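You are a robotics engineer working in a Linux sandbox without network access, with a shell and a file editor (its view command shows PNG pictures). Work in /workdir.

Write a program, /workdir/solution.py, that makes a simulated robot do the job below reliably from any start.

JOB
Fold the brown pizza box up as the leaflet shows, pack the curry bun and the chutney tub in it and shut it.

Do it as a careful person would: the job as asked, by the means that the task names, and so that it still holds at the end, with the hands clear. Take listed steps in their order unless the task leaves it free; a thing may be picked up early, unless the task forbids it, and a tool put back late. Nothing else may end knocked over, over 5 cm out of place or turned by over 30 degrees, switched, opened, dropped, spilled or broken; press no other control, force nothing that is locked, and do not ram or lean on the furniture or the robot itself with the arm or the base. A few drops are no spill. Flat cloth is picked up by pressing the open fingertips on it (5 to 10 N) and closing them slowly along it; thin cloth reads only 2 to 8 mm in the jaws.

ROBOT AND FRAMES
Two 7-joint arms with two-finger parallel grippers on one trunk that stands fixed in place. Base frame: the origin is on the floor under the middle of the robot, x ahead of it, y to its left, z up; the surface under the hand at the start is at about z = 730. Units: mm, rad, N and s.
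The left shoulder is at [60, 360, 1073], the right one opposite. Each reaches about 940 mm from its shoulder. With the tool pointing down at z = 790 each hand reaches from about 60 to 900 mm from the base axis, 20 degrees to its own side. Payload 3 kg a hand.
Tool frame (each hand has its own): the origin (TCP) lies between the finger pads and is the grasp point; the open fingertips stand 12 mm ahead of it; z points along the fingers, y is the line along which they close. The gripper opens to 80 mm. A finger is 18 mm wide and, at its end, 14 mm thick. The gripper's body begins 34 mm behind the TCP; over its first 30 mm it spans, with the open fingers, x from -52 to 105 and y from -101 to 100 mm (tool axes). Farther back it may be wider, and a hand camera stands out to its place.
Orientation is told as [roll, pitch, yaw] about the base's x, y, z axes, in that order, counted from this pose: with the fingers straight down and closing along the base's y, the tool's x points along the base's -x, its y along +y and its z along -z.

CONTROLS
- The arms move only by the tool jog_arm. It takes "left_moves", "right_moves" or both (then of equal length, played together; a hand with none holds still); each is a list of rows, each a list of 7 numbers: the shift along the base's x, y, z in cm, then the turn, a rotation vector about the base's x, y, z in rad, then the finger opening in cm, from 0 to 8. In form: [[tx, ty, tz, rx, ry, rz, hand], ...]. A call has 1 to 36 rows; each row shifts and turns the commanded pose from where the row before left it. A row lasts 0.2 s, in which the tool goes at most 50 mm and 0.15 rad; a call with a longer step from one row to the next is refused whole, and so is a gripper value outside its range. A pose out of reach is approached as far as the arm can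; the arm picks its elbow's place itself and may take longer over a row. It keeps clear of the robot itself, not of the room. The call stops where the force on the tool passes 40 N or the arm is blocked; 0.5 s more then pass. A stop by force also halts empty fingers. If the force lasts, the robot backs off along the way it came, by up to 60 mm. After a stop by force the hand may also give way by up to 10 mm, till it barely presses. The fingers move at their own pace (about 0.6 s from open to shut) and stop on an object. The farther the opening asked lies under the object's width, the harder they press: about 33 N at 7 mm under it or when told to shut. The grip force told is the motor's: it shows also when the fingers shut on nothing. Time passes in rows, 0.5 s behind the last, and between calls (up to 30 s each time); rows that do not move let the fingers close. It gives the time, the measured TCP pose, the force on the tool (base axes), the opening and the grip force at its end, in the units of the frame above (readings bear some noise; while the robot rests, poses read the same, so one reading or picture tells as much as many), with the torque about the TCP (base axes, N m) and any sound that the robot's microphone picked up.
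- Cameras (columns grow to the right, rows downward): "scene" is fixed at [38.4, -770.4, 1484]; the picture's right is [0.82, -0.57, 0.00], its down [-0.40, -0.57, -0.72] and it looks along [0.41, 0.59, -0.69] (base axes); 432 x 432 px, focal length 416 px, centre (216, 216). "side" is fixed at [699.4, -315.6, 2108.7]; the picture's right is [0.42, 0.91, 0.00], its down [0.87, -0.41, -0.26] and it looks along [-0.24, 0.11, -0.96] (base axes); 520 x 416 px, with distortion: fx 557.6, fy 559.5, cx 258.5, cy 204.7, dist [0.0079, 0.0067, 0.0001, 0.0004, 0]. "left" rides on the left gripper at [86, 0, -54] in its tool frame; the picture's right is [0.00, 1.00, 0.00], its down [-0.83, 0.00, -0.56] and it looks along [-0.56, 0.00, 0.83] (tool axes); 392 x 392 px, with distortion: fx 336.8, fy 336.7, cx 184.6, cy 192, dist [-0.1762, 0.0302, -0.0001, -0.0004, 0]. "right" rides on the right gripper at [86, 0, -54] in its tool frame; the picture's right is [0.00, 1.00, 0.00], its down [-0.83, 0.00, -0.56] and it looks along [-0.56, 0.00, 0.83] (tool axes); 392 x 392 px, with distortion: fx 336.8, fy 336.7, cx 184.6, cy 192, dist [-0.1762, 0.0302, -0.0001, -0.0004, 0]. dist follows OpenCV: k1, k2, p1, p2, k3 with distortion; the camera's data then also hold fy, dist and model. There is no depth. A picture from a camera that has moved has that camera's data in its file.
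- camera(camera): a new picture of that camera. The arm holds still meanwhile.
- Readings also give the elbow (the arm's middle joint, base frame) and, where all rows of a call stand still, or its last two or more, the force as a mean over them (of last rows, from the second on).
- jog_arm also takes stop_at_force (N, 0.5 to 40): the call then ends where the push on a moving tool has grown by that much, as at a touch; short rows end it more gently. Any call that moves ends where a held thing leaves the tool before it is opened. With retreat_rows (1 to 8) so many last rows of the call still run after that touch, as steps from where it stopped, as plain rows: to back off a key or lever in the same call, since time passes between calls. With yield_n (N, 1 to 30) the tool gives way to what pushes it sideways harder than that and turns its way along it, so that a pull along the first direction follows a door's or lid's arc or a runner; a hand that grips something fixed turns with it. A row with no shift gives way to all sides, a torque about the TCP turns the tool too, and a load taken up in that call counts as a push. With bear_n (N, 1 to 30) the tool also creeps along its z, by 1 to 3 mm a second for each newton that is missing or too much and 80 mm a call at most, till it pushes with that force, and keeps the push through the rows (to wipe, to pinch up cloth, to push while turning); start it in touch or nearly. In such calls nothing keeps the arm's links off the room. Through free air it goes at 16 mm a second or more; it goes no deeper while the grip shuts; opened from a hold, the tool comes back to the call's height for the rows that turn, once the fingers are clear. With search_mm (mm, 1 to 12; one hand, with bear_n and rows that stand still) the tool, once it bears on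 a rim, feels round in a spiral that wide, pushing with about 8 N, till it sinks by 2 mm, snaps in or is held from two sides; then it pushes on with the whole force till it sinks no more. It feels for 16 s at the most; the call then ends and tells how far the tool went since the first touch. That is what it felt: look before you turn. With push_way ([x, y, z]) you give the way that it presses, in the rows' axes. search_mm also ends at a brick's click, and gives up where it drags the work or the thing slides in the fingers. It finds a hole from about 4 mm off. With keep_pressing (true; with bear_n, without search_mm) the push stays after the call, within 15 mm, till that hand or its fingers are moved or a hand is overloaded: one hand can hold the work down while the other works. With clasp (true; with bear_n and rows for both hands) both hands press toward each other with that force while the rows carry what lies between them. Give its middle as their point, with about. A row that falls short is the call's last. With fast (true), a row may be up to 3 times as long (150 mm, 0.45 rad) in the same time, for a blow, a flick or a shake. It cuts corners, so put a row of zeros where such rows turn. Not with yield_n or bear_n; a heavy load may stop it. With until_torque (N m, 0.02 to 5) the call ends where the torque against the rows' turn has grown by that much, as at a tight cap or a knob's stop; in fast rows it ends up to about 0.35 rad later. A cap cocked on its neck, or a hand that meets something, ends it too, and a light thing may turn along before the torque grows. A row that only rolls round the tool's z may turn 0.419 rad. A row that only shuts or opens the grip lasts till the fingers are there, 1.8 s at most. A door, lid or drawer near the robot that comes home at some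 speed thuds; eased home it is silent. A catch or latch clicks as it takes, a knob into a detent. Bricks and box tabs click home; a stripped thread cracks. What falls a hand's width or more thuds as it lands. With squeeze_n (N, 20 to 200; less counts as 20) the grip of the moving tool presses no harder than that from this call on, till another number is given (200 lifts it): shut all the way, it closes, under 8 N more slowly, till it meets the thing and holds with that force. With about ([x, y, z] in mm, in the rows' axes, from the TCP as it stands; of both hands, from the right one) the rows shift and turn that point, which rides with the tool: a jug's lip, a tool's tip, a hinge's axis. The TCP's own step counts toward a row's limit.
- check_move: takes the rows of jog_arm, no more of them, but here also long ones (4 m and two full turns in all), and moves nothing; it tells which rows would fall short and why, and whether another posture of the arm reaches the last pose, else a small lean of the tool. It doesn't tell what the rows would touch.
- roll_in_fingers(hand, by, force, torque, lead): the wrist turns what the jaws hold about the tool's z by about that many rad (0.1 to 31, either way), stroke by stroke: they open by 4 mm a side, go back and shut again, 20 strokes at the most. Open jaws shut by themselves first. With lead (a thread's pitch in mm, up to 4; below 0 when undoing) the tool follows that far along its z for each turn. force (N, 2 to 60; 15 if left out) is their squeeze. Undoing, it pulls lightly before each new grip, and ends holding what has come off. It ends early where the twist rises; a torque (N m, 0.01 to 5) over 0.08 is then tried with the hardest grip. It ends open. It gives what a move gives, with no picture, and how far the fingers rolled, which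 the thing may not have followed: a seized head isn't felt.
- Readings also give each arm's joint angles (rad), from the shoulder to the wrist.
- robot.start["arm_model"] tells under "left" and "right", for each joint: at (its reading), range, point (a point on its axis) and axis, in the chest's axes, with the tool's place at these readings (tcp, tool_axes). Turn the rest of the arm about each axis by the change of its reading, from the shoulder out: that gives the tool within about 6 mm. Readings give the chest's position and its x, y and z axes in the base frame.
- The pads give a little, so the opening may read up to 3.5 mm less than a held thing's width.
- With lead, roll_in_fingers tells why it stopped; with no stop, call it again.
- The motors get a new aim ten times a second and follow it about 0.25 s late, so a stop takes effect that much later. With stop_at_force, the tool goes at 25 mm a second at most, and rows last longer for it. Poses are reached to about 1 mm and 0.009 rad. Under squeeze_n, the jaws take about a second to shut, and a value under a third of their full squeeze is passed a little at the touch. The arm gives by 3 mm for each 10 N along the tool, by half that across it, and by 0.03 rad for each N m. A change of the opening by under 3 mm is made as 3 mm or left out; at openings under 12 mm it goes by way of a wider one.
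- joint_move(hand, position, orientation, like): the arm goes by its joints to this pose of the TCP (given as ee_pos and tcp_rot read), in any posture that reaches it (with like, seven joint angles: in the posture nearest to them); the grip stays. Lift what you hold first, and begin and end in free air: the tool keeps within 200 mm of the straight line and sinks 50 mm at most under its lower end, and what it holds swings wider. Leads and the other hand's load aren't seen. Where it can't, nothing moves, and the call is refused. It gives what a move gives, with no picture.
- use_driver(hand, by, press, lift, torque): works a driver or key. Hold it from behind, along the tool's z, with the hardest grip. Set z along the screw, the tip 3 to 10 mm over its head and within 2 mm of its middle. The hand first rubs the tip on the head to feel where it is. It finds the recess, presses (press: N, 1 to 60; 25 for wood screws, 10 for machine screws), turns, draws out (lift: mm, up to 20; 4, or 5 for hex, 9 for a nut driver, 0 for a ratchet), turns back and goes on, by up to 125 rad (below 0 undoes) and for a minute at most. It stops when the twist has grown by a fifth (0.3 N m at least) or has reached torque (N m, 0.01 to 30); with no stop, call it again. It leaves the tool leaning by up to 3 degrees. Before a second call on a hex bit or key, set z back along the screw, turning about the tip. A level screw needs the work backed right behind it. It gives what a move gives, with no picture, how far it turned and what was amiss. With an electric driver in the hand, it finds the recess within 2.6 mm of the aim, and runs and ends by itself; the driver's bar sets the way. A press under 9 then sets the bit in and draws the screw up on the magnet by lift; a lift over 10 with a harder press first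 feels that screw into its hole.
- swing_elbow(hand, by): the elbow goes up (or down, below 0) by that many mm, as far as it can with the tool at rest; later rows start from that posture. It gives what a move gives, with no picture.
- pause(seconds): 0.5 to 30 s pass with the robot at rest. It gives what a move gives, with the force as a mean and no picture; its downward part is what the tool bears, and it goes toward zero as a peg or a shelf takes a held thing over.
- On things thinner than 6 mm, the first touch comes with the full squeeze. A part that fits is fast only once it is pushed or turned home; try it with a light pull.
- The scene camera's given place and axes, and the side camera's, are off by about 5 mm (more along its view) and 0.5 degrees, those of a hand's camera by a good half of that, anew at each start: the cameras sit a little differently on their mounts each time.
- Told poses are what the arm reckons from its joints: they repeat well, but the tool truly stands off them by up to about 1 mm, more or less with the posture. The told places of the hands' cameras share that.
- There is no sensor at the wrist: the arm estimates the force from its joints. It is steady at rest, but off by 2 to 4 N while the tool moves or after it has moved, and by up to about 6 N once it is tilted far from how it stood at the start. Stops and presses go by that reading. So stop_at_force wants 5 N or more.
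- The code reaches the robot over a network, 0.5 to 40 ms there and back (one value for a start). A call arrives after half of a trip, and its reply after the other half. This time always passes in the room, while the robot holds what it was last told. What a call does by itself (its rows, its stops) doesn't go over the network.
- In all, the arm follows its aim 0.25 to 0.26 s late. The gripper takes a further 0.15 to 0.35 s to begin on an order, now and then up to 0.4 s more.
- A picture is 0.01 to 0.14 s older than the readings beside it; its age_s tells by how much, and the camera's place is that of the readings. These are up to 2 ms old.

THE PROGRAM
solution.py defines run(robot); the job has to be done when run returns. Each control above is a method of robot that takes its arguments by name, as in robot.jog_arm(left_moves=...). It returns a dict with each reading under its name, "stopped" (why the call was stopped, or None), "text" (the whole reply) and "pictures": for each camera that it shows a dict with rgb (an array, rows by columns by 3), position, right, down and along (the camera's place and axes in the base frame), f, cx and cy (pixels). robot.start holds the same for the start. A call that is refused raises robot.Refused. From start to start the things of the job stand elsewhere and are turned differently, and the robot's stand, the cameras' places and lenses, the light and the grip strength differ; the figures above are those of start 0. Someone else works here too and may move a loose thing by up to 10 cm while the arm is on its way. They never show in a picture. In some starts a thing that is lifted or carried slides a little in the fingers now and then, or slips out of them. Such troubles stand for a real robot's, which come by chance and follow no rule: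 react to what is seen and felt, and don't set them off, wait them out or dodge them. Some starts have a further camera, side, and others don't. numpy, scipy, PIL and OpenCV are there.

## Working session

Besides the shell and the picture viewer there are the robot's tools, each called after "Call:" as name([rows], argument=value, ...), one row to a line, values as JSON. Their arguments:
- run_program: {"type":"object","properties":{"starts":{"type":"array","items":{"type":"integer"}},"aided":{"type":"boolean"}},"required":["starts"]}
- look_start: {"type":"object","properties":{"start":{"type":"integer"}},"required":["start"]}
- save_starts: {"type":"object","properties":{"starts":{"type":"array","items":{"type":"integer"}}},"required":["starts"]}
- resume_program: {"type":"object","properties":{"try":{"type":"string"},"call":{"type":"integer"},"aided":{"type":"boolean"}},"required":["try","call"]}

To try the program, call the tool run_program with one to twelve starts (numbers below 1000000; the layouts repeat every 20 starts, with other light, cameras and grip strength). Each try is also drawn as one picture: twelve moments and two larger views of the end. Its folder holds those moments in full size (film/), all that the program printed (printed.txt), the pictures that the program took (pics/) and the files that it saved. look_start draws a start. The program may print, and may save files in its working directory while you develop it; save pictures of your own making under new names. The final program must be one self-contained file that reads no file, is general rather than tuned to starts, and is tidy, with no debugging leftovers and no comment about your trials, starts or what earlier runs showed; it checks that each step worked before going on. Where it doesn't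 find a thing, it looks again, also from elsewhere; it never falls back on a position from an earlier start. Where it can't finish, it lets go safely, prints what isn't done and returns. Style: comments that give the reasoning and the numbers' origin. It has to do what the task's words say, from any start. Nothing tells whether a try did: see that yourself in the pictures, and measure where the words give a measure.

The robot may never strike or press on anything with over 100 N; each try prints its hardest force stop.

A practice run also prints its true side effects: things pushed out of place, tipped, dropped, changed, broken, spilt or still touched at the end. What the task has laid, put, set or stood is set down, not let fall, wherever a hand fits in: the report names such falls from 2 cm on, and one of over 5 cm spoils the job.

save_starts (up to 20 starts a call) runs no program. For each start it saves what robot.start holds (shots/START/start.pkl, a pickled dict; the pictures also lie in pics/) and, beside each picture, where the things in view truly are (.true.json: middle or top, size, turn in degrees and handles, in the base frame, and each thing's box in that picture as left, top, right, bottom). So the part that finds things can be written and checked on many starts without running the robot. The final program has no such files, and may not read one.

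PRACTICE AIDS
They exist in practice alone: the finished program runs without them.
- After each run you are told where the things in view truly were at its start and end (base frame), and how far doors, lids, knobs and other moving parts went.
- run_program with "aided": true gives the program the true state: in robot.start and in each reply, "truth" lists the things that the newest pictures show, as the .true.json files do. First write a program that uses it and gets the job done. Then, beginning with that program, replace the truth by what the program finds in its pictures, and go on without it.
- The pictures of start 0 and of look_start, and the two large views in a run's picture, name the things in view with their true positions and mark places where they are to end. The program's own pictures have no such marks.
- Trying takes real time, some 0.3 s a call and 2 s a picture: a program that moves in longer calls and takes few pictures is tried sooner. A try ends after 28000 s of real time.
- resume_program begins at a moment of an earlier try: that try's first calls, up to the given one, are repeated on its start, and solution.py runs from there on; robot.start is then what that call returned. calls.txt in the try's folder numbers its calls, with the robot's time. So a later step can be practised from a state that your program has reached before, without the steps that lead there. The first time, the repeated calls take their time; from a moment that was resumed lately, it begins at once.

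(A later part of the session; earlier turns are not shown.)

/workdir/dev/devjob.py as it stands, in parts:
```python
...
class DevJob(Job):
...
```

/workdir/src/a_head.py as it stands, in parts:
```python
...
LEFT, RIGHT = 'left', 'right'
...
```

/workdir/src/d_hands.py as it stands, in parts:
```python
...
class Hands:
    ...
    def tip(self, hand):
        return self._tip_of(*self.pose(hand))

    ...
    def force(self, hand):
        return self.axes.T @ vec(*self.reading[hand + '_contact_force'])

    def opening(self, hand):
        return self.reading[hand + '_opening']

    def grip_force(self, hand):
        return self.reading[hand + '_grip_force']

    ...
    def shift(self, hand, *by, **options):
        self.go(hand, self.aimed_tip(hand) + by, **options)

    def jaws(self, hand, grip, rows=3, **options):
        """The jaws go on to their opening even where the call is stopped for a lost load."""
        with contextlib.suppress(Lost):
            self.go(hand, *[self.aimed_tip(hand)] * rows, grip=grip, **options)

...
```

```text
truly, parts that move: brown pizza box left back ear turns from 90 (shut) to 0 (open) degrees: 0 at the start, 0 to 161.7 on the way, 90.7 at the end; brown pizza box left lid wing turns from 90 (shut) to 0 (open) degrees: 0 at the start, 0 to 159.7 on the way, 90.2 at the end; brown pizza box back wall turns from 90 (shut) to 0 (open) degrees: -0 at the start, -0.5 to 90.8 on the way, 87.8 at the end; brown pizza box lid turns from 90 (shut) to 0 (open) degrees: 0 at the start, -0.7 to 92.3 on the way, 92.3 at the end; brown pizza box left front ear turns from 90 (shut) to 0 (open) degrees: -0 at the start, -0 to 128 on the way, 89.5 at the end; brown pizza box left side turns from 90 (shut) to 0 (open) degrees: 0 at the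 start, 0 to 119.2 on the way, 89 at the end; brown pizza box inner wall turns from 90 (shut) to 0 (open) degrees: 0 at the start, -1 to 108.2 on the way, 99.3 at the end; brown pizza box lid flap turns from 90 (shut) to 0 (open) degrees: 0 at the start, 0 to 136.7 on the way, 87.4 at the end
The box is folded, packed and shut.

start 111: the program ran to its end; ended at 768 s after 406 calls; force stops 0; side effects: none; picture: runs/100_start111/film.png
truly, at the start (base frame, mm): brown pizza box middle [431.0, -168.0, 731.0], turned -168.0 degrees; curry bun middle [510.0, 194.0, 757.0], turned -77.0 degrees; brown pizza box inside top [431.0, -170.0, 733.0], turned -168.0 degrees; chutney tub middle [403.0, 170.0, 756.0], turned -77.0 degrees; serving board middle [471.0, 185.0, 736.0], turned -77.0 degrees; pizza box leaflet middle [684.0, -182.0, 863.0], turned -84.0 degrees; brown pizza box left lid wing middle [575.0, -366.0, 731.0], turned to 0.0 degrees (shut 90.0, open 0.0); brown pizza box left back ear middle [560.0, -255.0, 731.0], turned to 0.0 degrees (shut 90.0, open 0.0); brown pizza box lid middle [478.0, -384.0, 731.0], turned to 0.0 degrees (shut 90.0, open 0.0); brown pizza box back wall middle [455.0, -279.0, 731.0], turned to -0.0 degrees (shut 90.0, open 0.0); brown pizza box lid flap middle [499.0, -485.0, 731.0], turned to 0.0 degrees (shut 90.0, open 0.0); brown pizza box left side middle [537.0, -145.0, 731.0], turned to 0.0 degrees (shut 90.0, open 0.0); brown pizza box right lid wing middle [382.0, -408.0, 731.0], turned to 0.0 degrees (shut 90.0, open 0.0); brown pizza box inner wall middle [397.0, -9.0, 731.0], turned to 0.0 degrees (shut 90.0, open 0.0); brown pizza box left front ear middle [512.0, -32.0, 731.0],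 turned to -0.0 degrees (shut 90.0, open 0.0); brown pizza box wall top middle [402.0, -33.0, 731.0], turned to 0.0 degrees (shut 90.0, open 0.0)
truly, at the end (base frame, mm): brown pizza box middle [419.0, -74.0, 731.0], turned 180.0 degrees; curry bun middle [395.0, -78.0, 748.0], turned -180.0 degrees; brown pizza box inside top [419.0, -75.0, 733.0], turned 180.0 degrees; chutney tub middle [461.0, -80.0, 747.0], turned -78.0 degrees; brown pizza box wall top middle [419.0, 15.0, 775.0], turned to 80.1 degrees (shut 90.0, open 0.0); brown pizza box front wall middle [419.0, 18.0, 753.0], turned to 89.4 degrees (shut 90.0, open 0.0); brown pizza box inner wall middle [419.0, 11.0, 755.0], turned to 98.8 degrees (shut 90.0, open 0.0); brown pizza box lid flap middle [419.0, 7.0, 755.0], turned to 87.1 degrees (shut 90.0, open 0.0); brown pizza box back wall middle [418.0, -166.0, 753.0], turned to 88.0 degrees (shut 90.0, open 0.0); brown pizza box left front ear middle [478.0, 15.0, 753.0], turned to 89.5 degrees (shut 90.0, open 0.0); brown pizza box right front ear middle [359.0, 15.0, 753.0], turned to 89.5 degrees (shut 90.0, open 0.0); brown pizza box left back ear middle [481.0, -161.0, 753.0], turned to 90.9 degrees (shut 90.0, open 0.0); brown pizza box right back ear middle [356.0, -161.0, 753.0], turned to 90.7 degrees (shut 90.0, open 0.0); brown pizza box lid middle [419.0, -80.0, 773.0], turned to 92.7 degrees (shut 90.0, open 0.0); serving board middle [471.0, 185.0, 736.0], turned -77.0 degrees; brown pizza box right lid wing middle [339.0, -77.0, 757.0], turned to 97.8 degrees (shut 90.0, open 0.0)
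truly, parts that move: brown pizza box left lid wing turns from 90 (shut) to 0 (open) degrees: 0 at the start, 0 to 164.8 on the way, 90.3 at the end; brown pizza box left back ear turns from 90 (shut) to 0 (open) degrees: 0 at the start, 0 to 162.1 on the way, 90.9 at the end; brown pizza box lid turns from 90 (shut) to 0 (open) degrees: 0 at the start, -1 to 92.7 on the way, 92.7 at the end; brown pizza box back wall turns from 90 (shut) to 0 (open) degrees: -0 at the start, -0.3 to 90.8 on the way, 88 at the end; brown pizza box lid flap turns from 90 (shut) to 0 (open) degrees: 0 at the start, 0 to 135.4 on the way, 87.1 at the end; brown pizza box left side turns from 90 (shut) to 0 (open) degrees: 0 at the start, 0 to 117.7 on the way, 89.1 at the end; brown pizza box right lid wing turns from 90 (shut) to 0 (open) degrees: 0 at the start, 0 to 163.4 on the way, 97.8 at the end; brown pizza box inner wall turns from 90 (shut) to 0 (open) degrees: 0 at the start, -1.8 to 108.2 on the way, 98.8 at the end
The box is folded, packed and shut.
```

View /workdir/runs/100_start109/film.png

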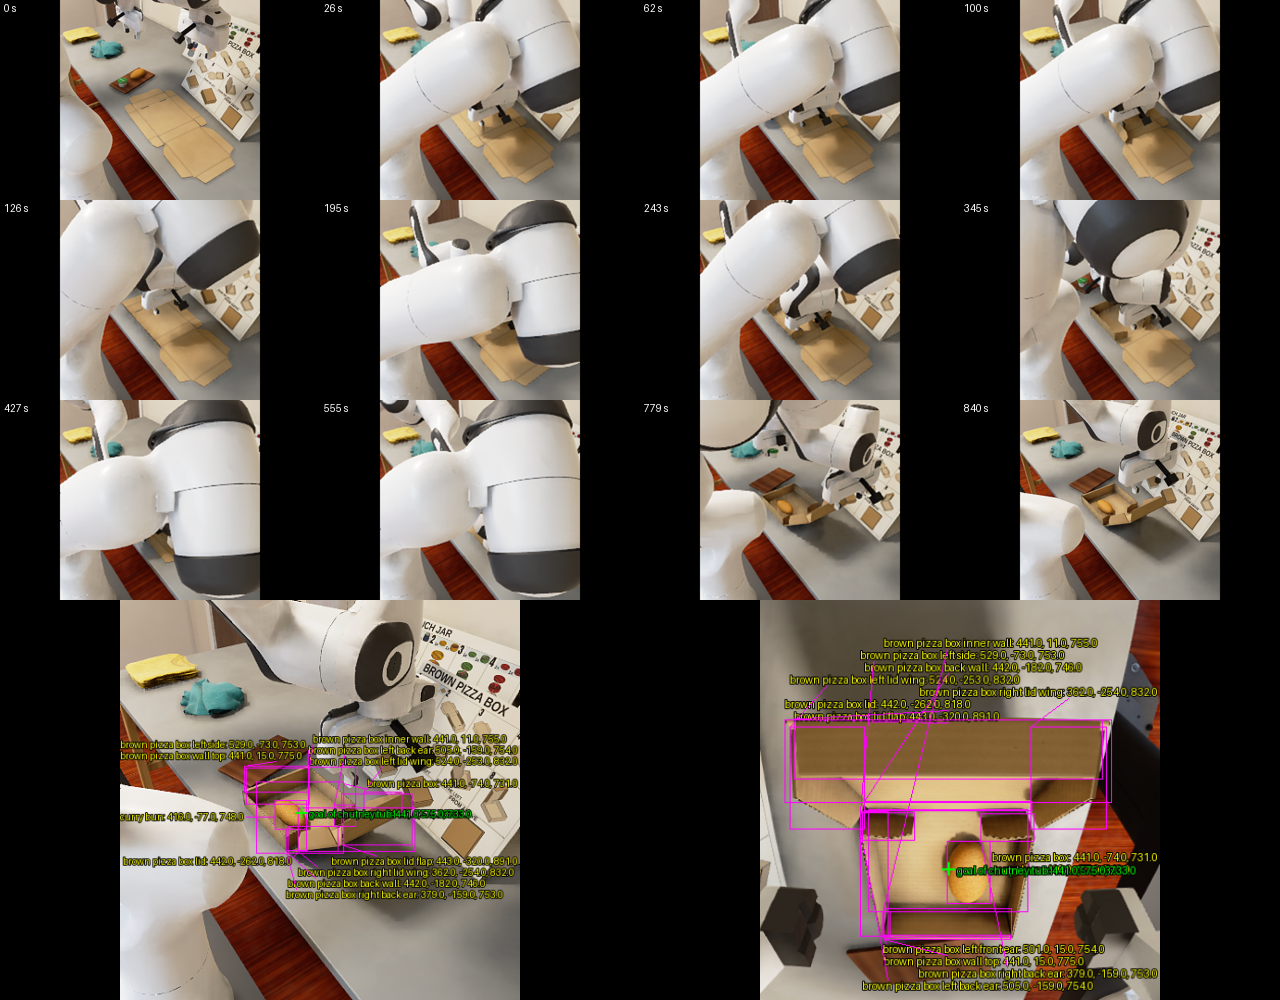

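```bash
cd /workdir; ls runs/100_start109 runs/100_start109/pics | tail -48 | tr '\n' ' '; sed -n '335,385p' runs/100_start109/calls.txt | tr '\n' ';'
```

```text
454_left.json 454_left.png 455_right.json 455_right.png 457_left.json 457_left.png 459_left.json 459_left.png 461_left.json 461_left.png 463_left.json 463_left.png 465_left.json 465_left.png 467_left.json 467_left.png 479_left.json 479_left.png 480_right.json 480_right.png 482_left.json 482_left.png 484_left.json 484_left.png 486_left.json 486_left.png 488_left.json 488_left.png 490_left.json 490_left.png 492_left.json 492_left.png 503_left.json 503_left.png 504_right.json 504_right.png 507_left.json 507_left.png 509_left.json 509_left.png 511_left.json 511_left.png 513_left.json 513_left.png 515_left.json 515_left.png 517_left.json 517_left.png 335 604.9 s camera;336 607.6 s jog_arm;337 609.3 s jog_arm;338 610.2 s jog_arm;339 612.0 s jog_arm;340 613.4 s jog_arm;341 616.8 s jog_arm;342 621.6 s jog_arm;343 623.0 s jog_arm;344 624.1 s jog_arm;345 625.7 s jog_arm;346 625.7 s camera;347 629.1 s jog_arm;348 635.0 s jog_arm;349 665.6 s pause;350 670.1 s jog_arm;351 671.8 s jog_arm;352 673.1 s jog_arm;353 674.9 s jog_arm;354 674.9 s camera;355 674.9 s camera;356 677.4 s jog_arm;357 677.5 s camera;358 681.0 s jog_arm;359 681.1 s camera;360 681.8 s jog_arm;361 685.9 s jog_arm;362 686.8 s jog_arm;363 688.8 s jog_arm;364 690.3 s jog_arm;365 691.9 s pause;366 693.4 s pause;367 694.9 s pause;368 696.4 s pause;369 698.2 s jog_arm;370 701.7 s jog_arm;371 703.4 s jog_arm;372 704.6 s jog_arm;373 706.3 s jog_arm;374 707.8 s jog_arm;375 708.8 s jog_arm;376 708.8 s camera;377 708.8 s camera;378 711.2 s jog_arm;379 711.2 s camera;380 714.3 s jog_arm;381 714.4 s camera;382 715.1 s jog_arm;383 719.0 s jog_arm;384 720.0 s jog_arm;385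 721.9 s jog_arm;
```

```bash
cd /workdir; sed -n '385,415p' runs/100_start109/calls.txt | tr '\n' ';'; ls runs/100_start109/pics/*left.png | tail -32 | xargs -n1 basename | tr '\n' ' '; python3 - <<'EOF'
import glob, cv2, numpy as np
fs = sorted(glob.glob('runs/100_start109/pics/*left.png'))
fs = fs[-25:-19]
ims = [cv2.putText(cv2.imread(f), f[-12:-4], (5, 20), 0, 0.6, (0, 0, 255), 2) for f in fs]
cv2.imwrite('tmp/a.png', np.vstack([np.hstack(ims[:3]), np.hstack(ims[3:])]))
EOF
```

```text
385 721.9 s jog_arm;386 723.8 s jog_arm;387 725.4 s pause;388 727.6 s jog_arm;389 730.5 s jog_arm;390 732.2 s jog_arm;391 733.4 s jog_arm;392 735.5 s jog_arm;393 737.0 s jog_arm;394 740.3 s jog_arm;395 740.3 s camera;396 740.3 s camera;397 741.6 s jog_arm;398 743.1 s jog_arm;399 744.0 s jog_arm;400 744.7 s jog_arm;401 746.2 s jog_arm;402 747.2 s joint_move;403 748.6 s joint_move;404 750.8 s joint_move;405 752.4 s swing_elbow;406 753.7 s jog_arm;407 753.7 s camera;408 753.7 s camera;409 761.5 s jog_arm;410 761.6 s camera;411 763.3 s jog_arm;412 763.3 s camera;413 765.4 s jog_arm;414 765.5 s camera;415 767.2 s jog_arm;342_left.png 347_left.png 374_left.png 377_left.png 400_left.png 402_left.png 404_left.png 422_left.png 425_left.png 427_left.png 442_left.png 454_left.png 457_left.png 459_left.png 461_left.png 463_left.png 465_left.png 467_left.png 479_left.png 482_left.png 484_left.png 486_left.png 488_left.png 490_left.png 492_left.png 503_left.png 507_left.png 509_left.png 511_left.png 513_left.png 515_left.png 517_left.png 
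```

View /workdir/tmp/a.png

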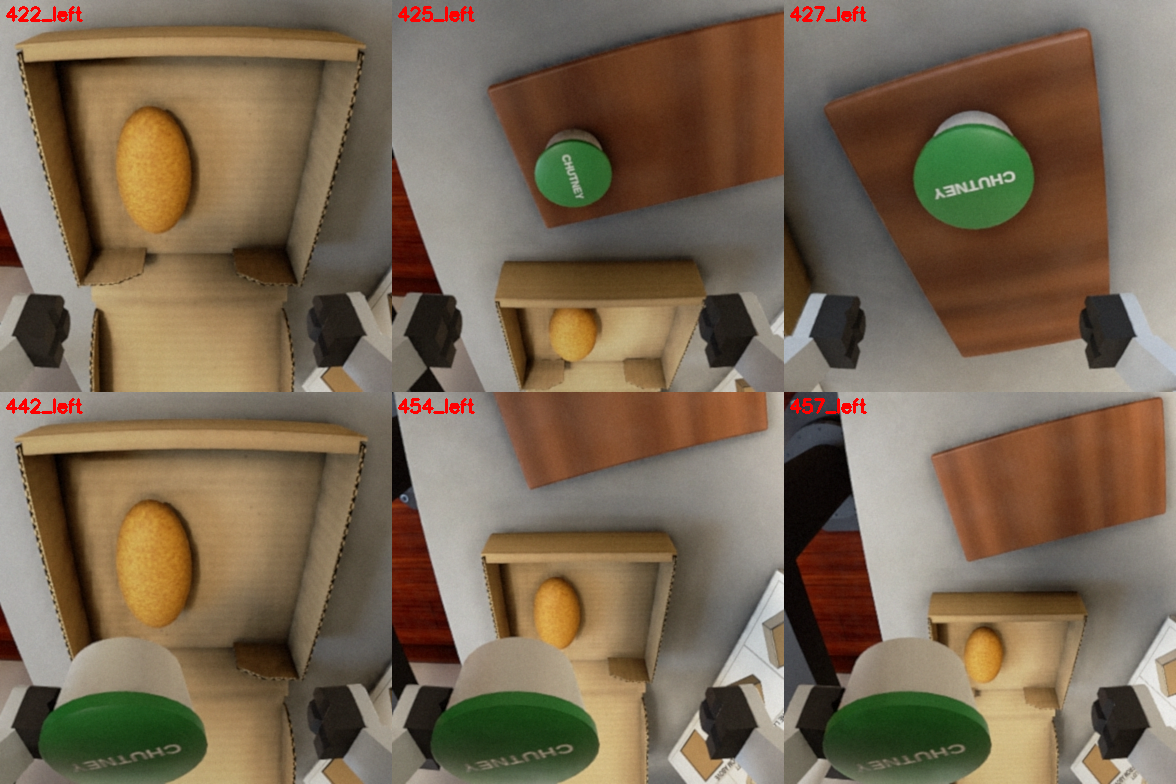

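```bash
cd /workdir; cat > tmp/probe_s.py <<'EOF'

def run(robot):
    spy = Spy(robot); job = DevJob(spy); spy.hands = H = job.hands; spy.fits = []
    out = open('jaws.txt', 'w', buffering=1)
    H.grip[LEFT] = 41
    def say(tag):
        r = robot.camera(camera='left'); t = [t for t in r['truth'] if t['name'] == 'chutney tub']
        print(tag, H.tip(LEFT), H.force(LEFT), H.opening(LEFT), H.grip_force(LEFT), t and (t[0]['centre'], t[0]['tilt']), file=out)
    def move(*by, **o):
        try: H.shift(LEFT, *by, **o)
        except Failed as e: print('STOP', str(e)[:90], file=out)
    say('start')
    H.jaws(LEFT, 62, rows=4); say('open')
    move(0, 0, 15, step=5); say('lift')
    move(0, 0, -15, step=5); say('down')
    for i in range(3):
        move(0, 0, -1.5, step=2); say('press')
    move(0, 0, 19.5, step=5); say('lift')
EOF
./mk extra=tmp/probe_s.py
```

```text
(no output)
```

Call:
resume_program(try="100_start109", call=391, aided=true)

```text
start 109: the program ran to its end; ended at 742 s after 15 calls; force stops 0; side effects: none; picture: runs/101_start109/film.png
truly, at the start (base frame, mm): brown pizza box middle [463.0, -157.0, 731.0], turned 177.0 degrees; curry bun middle [523.0, 164.0, 757.0], turned -74.0 degrees; brown pizza box inside top [463.0, -158.0, 733.0], turned 177.0 degrees; chutney tub middle [418.0, 134.0, 756.0], turned -74.0 degrees; serving board middle [485.0, 153.0, 736.0], turned -74.0 degrees; pizza box leaflet middle [732.0, -244.0, 863.0], turned -98.0 degrees; brown pizza box inner wall middle [472.0, 6.0, 731.0], turned to 0.0 degrees (shut 90.0, open 0.0); brown pizza box wall top middle [470.0, -19.0, 731.0], turned to 0.0 degrees (shut 90.0, open 0.0); brown pizza box left back ear middle [565.0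, -275.0, 731.0], turned to 0.0 degrees (shut 90.0, open 0.0); brown pizza box left side middle [571.0, -162.0, 731.0], turned to 0.0 degrees (shut 90.0, open 0.0); brown pizza box front wall middle [469.0, -44.0, 731.0], turned to -0.0 degrees (shut 90.0, open 0.0); brown pizza box back wall middle [457.0, -270.0, 731.0], turned to -0.0 degrees (shut 90.0, open 0.0); brown pizza box left front ear middle [577.0, -47.0, 731.0], turned to -0.0 degrees (shut 90.0, open 0.0); brown pizza box left lid wing middle [550.0, -386.0, 731.0], turned to 0.0 degrees (shut 90.0, open 0.0); brown pizza box right front ear middle [361.0, -36.0, 731.0], turned to -0.0 degrees (shut 90.0, open 0.0); brown pizza box lid middle [452.0, -378.0, 731.0], turned to 0.0 degrees (shut 90.0, open 0.0)
truly, at the end (base frame, mm): brown pizza box middle [441.0, -74.0, 731.0], turned -180.0 degrees; curry bun middle [416.0, -77.0, 748.0], turned -179.0 degrees; brown pizza box inside top [441.0, -75.0, 733.0], turned -180.0 degrees; chutney tub middle [481.0, -88.0, 747.0], turned -78.0 degrees; brown pizza box left side middle [529.0, -73.0, 753.0], turned to 88.5 degrees (shut 90.0, open 0.0); brown pizza box left back ear middle [505.0, -159.0, 754.0], turned to 96.1 degrees (shut 90.0, open 0.0); brown pizza box lid flap middle [443.0, -320.0, 891.0], turned to 69.1 degrees (shut 90.0, open 0.0); brown pizza box left front ear middle [501.0, 15.0, 754.0], turned to 89.5 degrees (shut 90.0, open 0.0); brown pizza box inner wall middle [441.0, 11.0, 755.0], turned to 99.4 degrees (shut 90.0, open 0.0); brown pizza box wall top middle [441.0, 15.0, 775.0], turned to 79.5 degrees (shut 90.0, open 0.0); brown pizza box front wall middle [441.0, 18.0, 753.0], turned to 89.4 degrees (shut 90.0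, open 0.0); brown pizza box back wall middle [442.0, -182.0, 746.0], turned to 41.9 degrees (shut 90.0, open 0.0); brown pizza box right side middle [354.0, -74.0, 753.0], turned to 88.6 degrees (shut 90.0, open 0.0); brown pizza box right back ear middle [379.0, -159.0, 753.0], turned to 97.3 degrees (shut 90.0, open 0.0); brown pizza box right front ear middle [381.0, 14.0, 754.0], turned to 89.5 degrees (shut 90.0, open 0.0); brown pizza box lid middle [443.0, -262.0, 818.0], turned to -0.1 degrees (shut 90.0, open 0.0)
truly, parts that move: brown pizza box inner wall turns from 90 (shut) to 0 (open) degrees: 0 at the start, -0.3 to 109 on the way, 99.4 at the end; brown pizza box wall top turns from 90 (shut) to 0 (open) degrees: 0 at the start, 0 to 97.7 on the way, 79.5 at the end; brown pizza box left back ear turns from 90 (shut) to 0 (open) degrees: 0 at the start, 0 to 162.2 on the way, 96.1 at the end; brown pizza box left side turns from 90 (shut) to 0 (open) degrees: 0 at the start, 0 to 117.5 on the way, 88.5 at the end; brown pizza box front wall turns from 90 (shut) to 0 (open) degrees: -0 at the start, -0.1 to 98.2 on the way, 89.4 at the end; brown pizza box back wall turns from 90 (shut) to 0 (open) degrees: -0 at the start, -0.2 to 90.8 on the way, 41.9 at the end; brown pizza box left front ear turns from 90 (shut) to 0 (open) degrees: -0 at the start, -0 to 125 on the way, 89.5 at the end; brown pizza box left lid wing turns from 90 (shut) to 0 (open) degrees: 0 at the start, 0 to 161.1 on the way, 90.4 at the end
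```

```bash
cd /workdir; cat runs/101_start109/jaws.txt; python3 - <<'EOF'
import glob, cv2, numpy as np
fs = sorted(glob.glob('runs/101_start109/pics/*left.png')); print(fs)
fs = [fs[i] for i in (-8,-7,-6,-5,-2,-1)]
ims = [cv2.putText(cv2.imread(f), f[-12:-4], (5, 20), 0, 0.6, (0, 0, 255), 2) for f in fs]
cv2.imwrite('tmp/a.png', np.vstack([np.hstack(ims[:3]), np.hstack(ims[3:])]))
EOF
```

```text
start [481.2 -80.7   9.8] [ 0.8 -0.6  5.4] 42.2 18.2 ([481.0, -81.0, 747.0], 0)
open [481.1 -80.6   9.9] [ 0.6 -0.5  2.2] 62.4 0.1 ([481.0, -90.0, 748.0], 0)
lift [481.3 -80.5  22.3] [0.4 0.1 0.5] 62.4 0.0 ([481.0, -91.0, 758.0], 6)
down [481.4 -81.5   9.4] [ 0.6 -0.1  5.4] 62.4 0.0 ([481.0, -90.0, 748.0], 3)
press [481.5 -81.5   9.3] [ 0.5 -0.3  6.7] 62.4 0.2 ([481.0, -90.0, 748.0], 3)
press [481.1 -80.1   3.9] [0.8 0.3 0.8] 62.4 0.1 ([481.0, -90.0, 747.0], 0)
press [481.2 -80.5   3.6] [ 0.9 -0.2  1.5] 62.4 0.0 ([481.0, -90.0, 747.0], 0)
lift [480.7 -80.1  22.7] [0.2 0.  0.4] 62.4 0.1 ([481.0, -88.0, 747.0], 0)
['runs/101_start109/pics/439_left.png', 'runs/101_start109/pics/441_left.png', 'runs/101_start109/pics/443_left.png', 'runs/101_start109/pics/445_left.png', 'runs/101_start109/pics/448_left.png', 'runs/101_start109/pics/450_left.png', 'runs/101_start109/pics/452_left.png', 'runs/101_start109/pics/454_left.png']
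```

View /workdir/tmp/a.png

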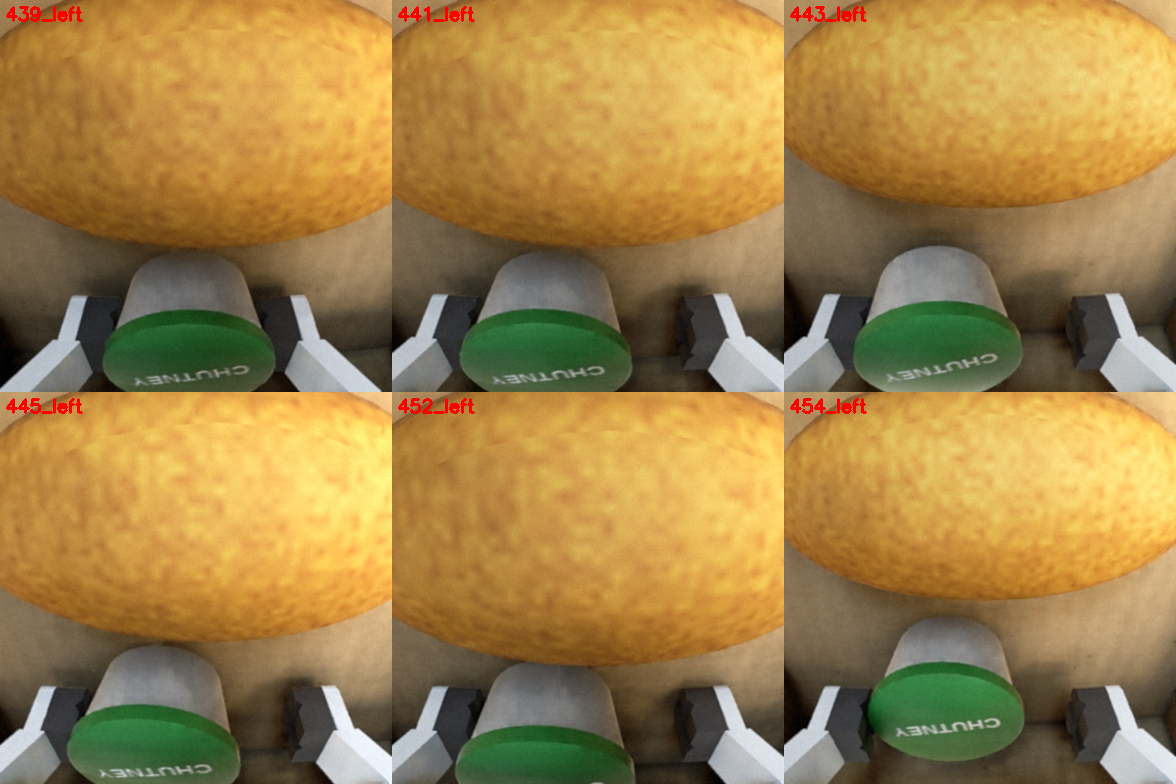

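```bash
cd /workdir && ls && wc -l src/* && cat mk && sed -n 1,330p src/e_job.py
```

```text
dev
lg
mk
pics
pv
runs
shots
sm
solution.py
src
start0
tmp
   82 src/a_head.py
  119 src/b_box.py
  260 src/c_sight.py
   61 src/c_things.py
  187 src/d_hands.py
  714 src/e_job.py
 1423 total
#!/usr/bin/env python3
"""mk final | mk [trust=1] [until=word] [tries=n] [run=057_start4 after=word] [extra=file]"""
import sys, glob, pickle, base64, os
os.chdir('/workdir')
src = ''.join(open(f).read() for f in sorted(glob.glob('src/*.py')))
if sys.argv[1:] != ['final']:
    o = dict(a.split('=') for a in sys.argv[1:])
    src += open('dev/wrap.py').read() + f"TRUST = {o.get('trust', 0)}; UNTIL = {o.get('until', '').replace('_', ' ')!r}; TRIES = {o.get('tries', 0)}\n"
    if 'run' in o:
        d = sorted(glob.glob(f"runs/{o['run']}*"))[0]; f, = glob.glob(f"{d}/state_*{o['after']}*.pkl"); b = open(f, 'rb').read()
        print('resume', d[5:], 'call', pickle.loads(b)['n'])
        src += f'STATE = _pickle.loads(_b64.b64decode({base64.b64encode(b)!r}))\n'
    else: src += 'STATE = None\n'
    src += open('dev/devjob.py').read()
    if 'extra' in o: src += open(o['extra']).read()
open('solution.py', 'w').write(src); compile(src, 'solution.py', 'exec')


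# --------------------------------------------------------------------------------------- the job

class Edge:
    """The free edge of a panel, and the hand that works on it. Where its jaws close across the edge, or are turned by
    some degrees to it, the pad of the open hand's outer finger does the work, else the side of both fingers. A slanted
    edge is pushed square to itself: by slant mm along v for each mm inward. whole is the same edge swinging about a
    crease farther in."""

    def __init__(self, panel, hand, crease, outward, depth, slant=0.0, turn=0, whole=None):
        self.panel, self.hand, self.depth, self.slant, self.turn = panel, hand, depth, slant, turn
        self.whole = whole or self
        self.crease, self.outward = vec(*crease, 0), vec(*outward, 0)
        self.facing = unit(self.outward + (0, slant, 0))
        self.grip = OPEN if outward[0] or turn else NARROW

    def finger(self, out, up, into=0.0, lean=0.0):
        """The hand with that finger's lower corner so far out from the crease and up from the table."""
        corner = self.crease + out * self.outward + vec(0, -self.slant * into, up + 0.5)
        if self.grip == NARROW:
            tool, aside = leaning(self.hand, lean), 0
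        else:       # tipped by 2.5 degrees, the other finger clears the card
            tool = turn_z(self.turn) @ ACROSS[self.hand]
            outer = np.sign(tool[:, 1] @ self.outward)
            tool, aside = tool @ turn_x(2.5 * outer), outer * OPEN / 2
        return corner - tool @ vec(-FINGER_WIDE / 2 * abs(self.outward[1]), aside, 0), tool

    def against(self, angle, into, under):
        """The finger against the panel at that angle, under mm below its edge and pressed into it. The narrow hand
        leans more and more, which keeps its body away from the other one."""
        c, s = cos_sin(angle)
        into *= self.facing @ self.outward
        if angle > 90:
            out, up = (self.depth - under) * c, (self.depth - under) * s
        else:
            out, up = (self.depth - into) * c, (self.depth - 0.3 * into) * s - under
        return self.finger(out + CARD / 2 * s, up + CARD / 2 * (1 - c), into, max(angle - 50, 0) / 4)


def on_lid(back_wall, lid, along, u=0.0, inside=0.0):
    """A place on the lid's outer face, along mm from its crease, with back wall and lid at these angles."""
    turn, shift = Box({'back wall': back_wall, 'lid': lid}).frames()['lid']
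    return turn @ vec(u, LID_V - along, inside) + shift - vec(0, 0, TABLE_Z)


class Job:
    """The steps of the job. Unless a step sets another frame, places are (u, v, w) in the box frame."""

    TRIES = 4
    HOME = {LEFT: (470, 60, 200), RIGHT: (480, -370, 200)}      # free air with room for a joint move
    REST_V = {LEFT: 170, RIGHT: -300}       # a hand waits over its own end of the blank
    BEST_SPOT = vec(440, -75)       # both arms are at ease over the blank here
    VIEW_HEIGHT = 170               # from here a camera takes in the blank's whole width

    def __init__(self, robot):
        self.robot = robot
        self.hands = Hands(robot)
        self.cameras = {LEFT: Camera(), RIGHT: Camera()}
        self.box = Box()
        self.room = None        # what stands about on the table, and where its edge is
        self.last_seen = {}     # of bun and tub
        self.held = None        # by which hand, and how, the box is pressed down

    def steps(self):
        # Room that the hands need, as (u, v) from the middle of the base: 40 mm beyond the flat far side while a finger
        # pries that up, less once it stands; and in front 37 mm beyond the flat inner wall, or 45 beyond the tray.
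        for_blank, for_walls, for_tray = (170, FRONT_EDGE_V + 37), (152, FRONT_EDGE_V + 37), (152, BASE_V + 45)
        return [('find the blank', self.survey),
                ('draw the blank clear of the board', self.draw_clear),
                ('fold the near side up', lambda: self.fold_side(NEAR)),
                ('move the blank to free room', lambda: self.move_box(for_blank)),
                ('fold the far side up', lambda: self.fold_side(FAR)),
                ('give the right arm room', lambda: self.move_box(for_walls)),
                ('fold the back ears in', lambda: self.fold_ears(BACK, 150)),
                ('fold the front ears in', lambda: self.fold_ears(FRONT, 125)),
                ('fold the front wall up', self.fold_front_wall),
                ('lock the inner wall', self.lock_inner_wall),
                ('set the back ears', lambda: self.fold_ears(BACK, 165, dwell=8)),
                ('bring the lid within reach', lambda: self.move_box(for_tray, Hands.REACH - 20)),
                ('fold the near wing', lambda: self.fold_wing(NEAR)),
                ('fold the far wing', lambda: self.fold_wing(FAR)),
                ('fold the flap', self.fold_flap),
                ('raise back wall and lid', self.raise_lid),
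                ('pack the curry bun', lambda: self.pack(BUN)),
                ('pack the chutney tub', lambda: self.pack(TUB)),
                ('shut the box', self.shut)]

    def work(self):
        steps = self.steps()
        for done, (name, step) in enumerate(steps):
            if not self.attempt(name, step):
                print('Not done:', '; '.join(name for name, _ in steps[done:]))
                return
        print('The box is folded, packed and shut.')

    def attempt(self, name, step):
        for tried in range(self.TRIES):
            try:
                if tried:
                    self.find_again()
                step()
                return True
            except (Failed, self.robot.Refused) as trouble:
                print(f'Could not {name}: {trouble}')
                self.let_go()
        return False

    def let_go(self):
        """Opens jaws that hold something, lifts both hands off the work and takes them apart."""
        hands, self.held = self.hands, None

        def open_up(hand):
            if hands.force(hand)[2] > 6:        # fingers that open under a press jar the arm
                hands.shift(hand, 0, 0, hands.force(hand)[2] / 2.5, step=3)
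            if 1.5 < hands.opening(hand) < OPEN - 3:
                hands.jaws(hand, OPEN)

        def lift(height, apart):
            """Each hand also goes up to that far toward its own end, 200 mm from the middle."""
            stops = {}
            for hand, sign in ((LEFT, 1), (RIGHT, -1)):
                u, v, w = hands.tip(hand)
                stops[hand] = hands.reachable(hand, (u, v + sign * np.clip(200 - sign * v, 0, apart), max(w, height)))
            hands.fly_together(stops, grip=None, step=20)

        for move in (lambda: open_up(LEFT), lambda: open_up(RIGHT), lambda: lift(60, 0), lambda: lift(120, 100)):
            for _ in range(2):
                try:
                    move()
                    break
                except (Failed, self.robot.Refused) as trouble:
                    print(f'A hand could not draw back: {trouble}')

    # ---- looking

    def picture(self, hand):
        data = self.robot.camera(camera=hand)['pictures'][hand]
        return Picture(self.cameras[hand], data, [
            (*self.hands.pose(each), hand_blocks(self.hands.opening(each), each == hand)) for each in (LEFT, RIGHT)])

    def believe(self, box):
        self.box = box
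        self.hands.set_frame(*box.place)

    def fit(self, box, pictures, changed=None):
        """changed gives panels with the range of angles they may stand at; other folded ones may have crept.
        The place is fitted first, or a small shift of the box is taken for a large turn of a panel."""
        changed = changed or {}
        choices = [[{name: angle} for angle in range(low, high + 1, 4)] for name, (low, high) in changed.items()]
        loose = {'x': 6, 'y': 6, 'yaw': 2}
        box, _ = fit_box(sweep(box, pictures, choices), pictures, loose, reaches=(16, 8))
        loose.update({name: 10 if name in changed else 3 for name in PANELS if name in changed or box[name]})
        box, share = fit_box(sweep(box, pictures, choices), pictures, loose, reaches=(8, 4, 3))
        check(share > 0.35, 'the box is not seen where it was')
        self.believe(box)

    def look(self, hands, changed=None):
        self.fit(self.box, [self.picture(hand) for hand in hands], changed)

    def view(self, hand, v, height=VIEW_HEIGHT, u=0):
        return self.hands.reachable(hand, (u, v, height), easy=True), ACROSS[hand]

    def look_from(self, hand, v, changed=None, u=0, height=VIEW_HEIGHT):
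        """Looks with one hand from there and with the other, unless it holds the box, from where it waits, at least
        190 mm away."""
        views = {hand: self.view(hand, v, height, u)}
        if not self.held:
            other_v = max(self.REST_V[LEFT], v + 190) if hand == RIGHT else min(self.REST_V[RIGHT], v - 190)
            views[OTHER[hand]] = self.view(OTHER[hand], other_v)
        self.hands.fly_together(views)
        if not self.held:
            self.hands.limit_swing()
        self.look(views, changed)

    def go_home(self):
        """Takes both arms up into their working posture."""
        hands = self.hands
        hands.set_frame(0, 0, 0)
        try:
            above = {hand: hands.reachable(hand, (*hands.tip(hand)[:2], 200)) for hand in self.HOME}
            for part in (0, 0.5, 1):
                hands.fly_together({hand: tip + part * (self.HOME[hand] - tip) for hand, tip in above.items()})
                hands.limit_swing()
        except Failed:      # an arm at the end of a joint's range gets out by the joint move, if it is high enough
            if min(hands.tip(hand)[2] for hand in self.HOME) < 100:
                raise
        for hand, place in self.HOME.items():
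            hands.take_posture(hand, place, ACROSS[hand])
        hands.limit_swing()
        hands.set_frame(*self.box.place)

    def survey(self):
        """Finds the blank, the things and free room from high up, and learns the cameras' true places from
        the blank's outline seen from several sides."""
        hands, pictures = self.hands, []
        hands.set_frame(0, 0, 0)
        tool = turn_y(24) @ DOWN        # the cameras then look nearly straight down
        for left_y, right_y in ((300, -90), (60, -370)):
            hands.fly_together({LEFT: ((430, left_y, 320), tool), RIGHT: ((430, right_y, 320), tool)})
            pictures += [self.picture(LEFT), self.picture(RIGHT)]
        box, share = fit_box(TopView(pictures).find_box(Box()), pictures, {'x': 20, 'y': 20, 'yaw': 5})
        check(share > 0.2, 'no blank is in view')
        for thing in (BUN, TUB):
            self.last_seen[thing] = next((place for place in map(thing.find, pictures) if place is not None), None)

        self.believe(box)
        self.go_home()
        views = []
        for left_v, right_v, height in ((120, -150, self.VIEW_HEIGHT), (150, -240, 100)):
            hands.fly_together({LEFT: self.view(LEFT, left_v, height), RIGHT: self.view(RIGHT, right_v, height)})
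            views += [self.picture(LEFT), self.picture(RIGHT)]
        box, share = fit_box(box, pictures + views, {'x': 20, 'y': 20, 'yaw': 5}, list(self.cameras.values()))
        check(share > 0.45, 'the blank is not seen alike from all sides')
        self.believe(box)
        top = TopView(pictures)
        self.room = top.clutter(box), top.table_edge()

    def free_spot(self, beyond, reach):
        """The place for the box, squared up to the robot, that leaves the hands room all round it, up to the (u, v)
        beyond, and has the far wing within that reach of the left shoulder. The whole base stays on the table, and
        it goes little to the right, where the pictures end."""
        clutter, table_edge = self.room
        best = vec(self.BEST_SPOT[0], max(self.BEST_SPOT[1], self.box['y']))

        def cost(spot):
            low, high = spot + (-150, -375), spot + beyond      # a finger's room beside the near side and the flap
            intrusion = np.minimum(clutter - low, high - clutter).min(axis=1)
            too_far = np.linalg.norm(spot + (85, SHOULDER_V - 8) - Hands.SHOULDER[LEFT]) - reach
            return 20 * intrusion.max(initial=0) + 30 * max(too_far, 0) + np.linalg.norm(spot - best)

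        return min((vec(x, y) for x in np.arange(max(table_edge + 105, 380), 540, 5)
                    for y in self.box['y'] + np.arange(-80, 160, 5)), key=cost)

    def find_again(self):
        """After a mishap: looks from both ends for the box as it was last folded. It may lie 100 mm off."""
        if self.room is None:
            return
        self.go_home()
        self.hands.fly_together({LEFT: self.view(LEFT, 150, 240), RIGHT: self.view(RIGHT, -230, 240)})
        pictures, box = [self.picture(LEFT), self.picture(RIGHT)], self.box
        walls = [LOCKED, *UNLOCKED] if box['inner wall'] else [{}]
        for reach in (120, 40, 15):
            choices = [[{name: box[name] + scale * by} for by in np.linspace(-reach, reach, 17)]
                       for name, scale in (('x', 1), ('y', 1), ('yaw', 0.3))]
            box = sweep(box, pictures, choices + [self.lid_choice(), walls])
        self.fit(box, pictures)

    def lid_choice(self):
        """How back wall and lid may stand: once the flap is folded, anyhow."""
        if not self.box['flap']:
            return [{}]
        return [{'back wall': wall, 'lid': lid} for wall in range(0, 91, 6) for lid in range(0, wall + 7, 6)]

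    # ---- holding and moving the box

    def descend(self, hand, tip, tool, grip=OPEN):
        """Brings the hand down from over the walls to the place, by way of the heights where its reach changes."""
        self.hands.fly(hand, *[self.hands.reachable(hand, (*tip[:2], w)) for w in (75, 48) if w > tip[2]], tip,
                       tool=tool, grip=grip, step=30)

    def rise(self, hand, easy=False):
        """Takes the hand up over the walls."""
        u, v, w = self.hands.aimed_tip(hand)
        self.hands.fly(hand, *[self.hands.reachable(hand, (u, v, max(w, height)), easy) for height in (48, 75)],
                       step=25)

    def release(self):
        """Lifts the hand that presses the box down."""
        if self.held:
            hand, self.held = self.held[0], None
            self.hands.shift(hand, 0, 0, 14, step=7)
            self.rise(hand, easy=True)

    def hold(self, hand, v, force=28, u=None, grip=OPEN):
        """Presses the card onto the table with the open fingers. Their friction stands up to nearly that force
        where the push points at them, and to about half of it where it passes 110 mm aside."""
        hands = self.hands
        if self.held != (hand, v, u):
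            self.release()
            if hands.extra_swing() < -50:       # with its elbow drawn in, the right arm is in the left one's way
                self.go_home()
            self.look_from(hand, v, height=90)
            above = self.view(hand, v, 45)[0]       # off the middle where the arm is cramped
            place = np.clip(above[0], 0, 45) if u is None else u, v
            hands.fly(hand, above, (*place, 12), grip=grip, step=30)
            hands.go(hand, (*place, 4.5), (*place, 1), step=2.5)
            self.held = hand, v, u
        check(hands.press(hand, force) > force / 2, 'the holding hand meets nothing')

    @staticmethod
    def way_to_side(sign, v, tool):
        """Tipped, the hand keeps its wrist off the leaflet or its shoulder, and its outer finger passes higher."""
        tipped = turn_y(-10 * sign) @ tool
        return ((sign * 70, v, 52), tipped), ((sign * 90, v, 24), tipped), ((sign * 90, v, 14), tool)

    def pinch_side(self, hand, sign, v, tool):
        """Takes a side between the jaws, which sets it upright."""
        hands = self.hands
        hands.fly(hand, *self.way_to_side(sign, v, tool), grip=OPEN, step=20)
        hands.go(hand, (sign * 90, v, 9), (sign * BASE_U, v, 9), step=3)
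        hands.jaws(hand, 0, rows=5, squeeze_n=35)
        check(CARD - 2 < hands.opening(hand) < CARD + 5, 'the side is not between the jaws')

    def unpinch(self, hand, sign, v, tool):
        self.hands.jaws(hand, OPEN)
        self.hands.fly(hand, *self.way_to_side(sign, v, tool)[1::-1], step=20)

    def draw_clear(self):
        """An ear that rises hard by the board would take the board's edge along. The pads grip the card better than
        the table does, so the flat blank follows a light press."""
        clutter = (self.room[0] - self.box.place[:2]) @ turn_z(self.box['yaw'])[:2, :2]
        if (np.abs(clutter - (-105, 110)) < 50).all(axis=1).any():      # round the near front ear
            self.hold(RIGHT, -53, force=12)
            self.hands.shift(RIGHT, *self.hands.axes.T @ (0, -25, 0), step=5)
            self.believe(self.box.but({'y': self.box['y'] - 25}))
            self.release()

    def move_box(self, beyond, reach=np.inf):
        """Slides the box to the free spot by its near side."""
        hands, goal = self.hands, vec(*self.free_spot(beyond, reach), 0)
        for _ in range(self.TRIES):
            if (np.abs(self.box.place - goal) < (12, 12, 3)).all():
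                return
            self.release()
            hands.limit_swing()
            hands.fly(RIGHT, self.view(RIGHT, self.REST_V[RIGHT]))
            self.pinch_side(LEFT, NEAR, 0, ACROSS[LEFT])
            start = self.box.place
            self.believe(self.box.but(zip(Box.PLACE, goal)))
```

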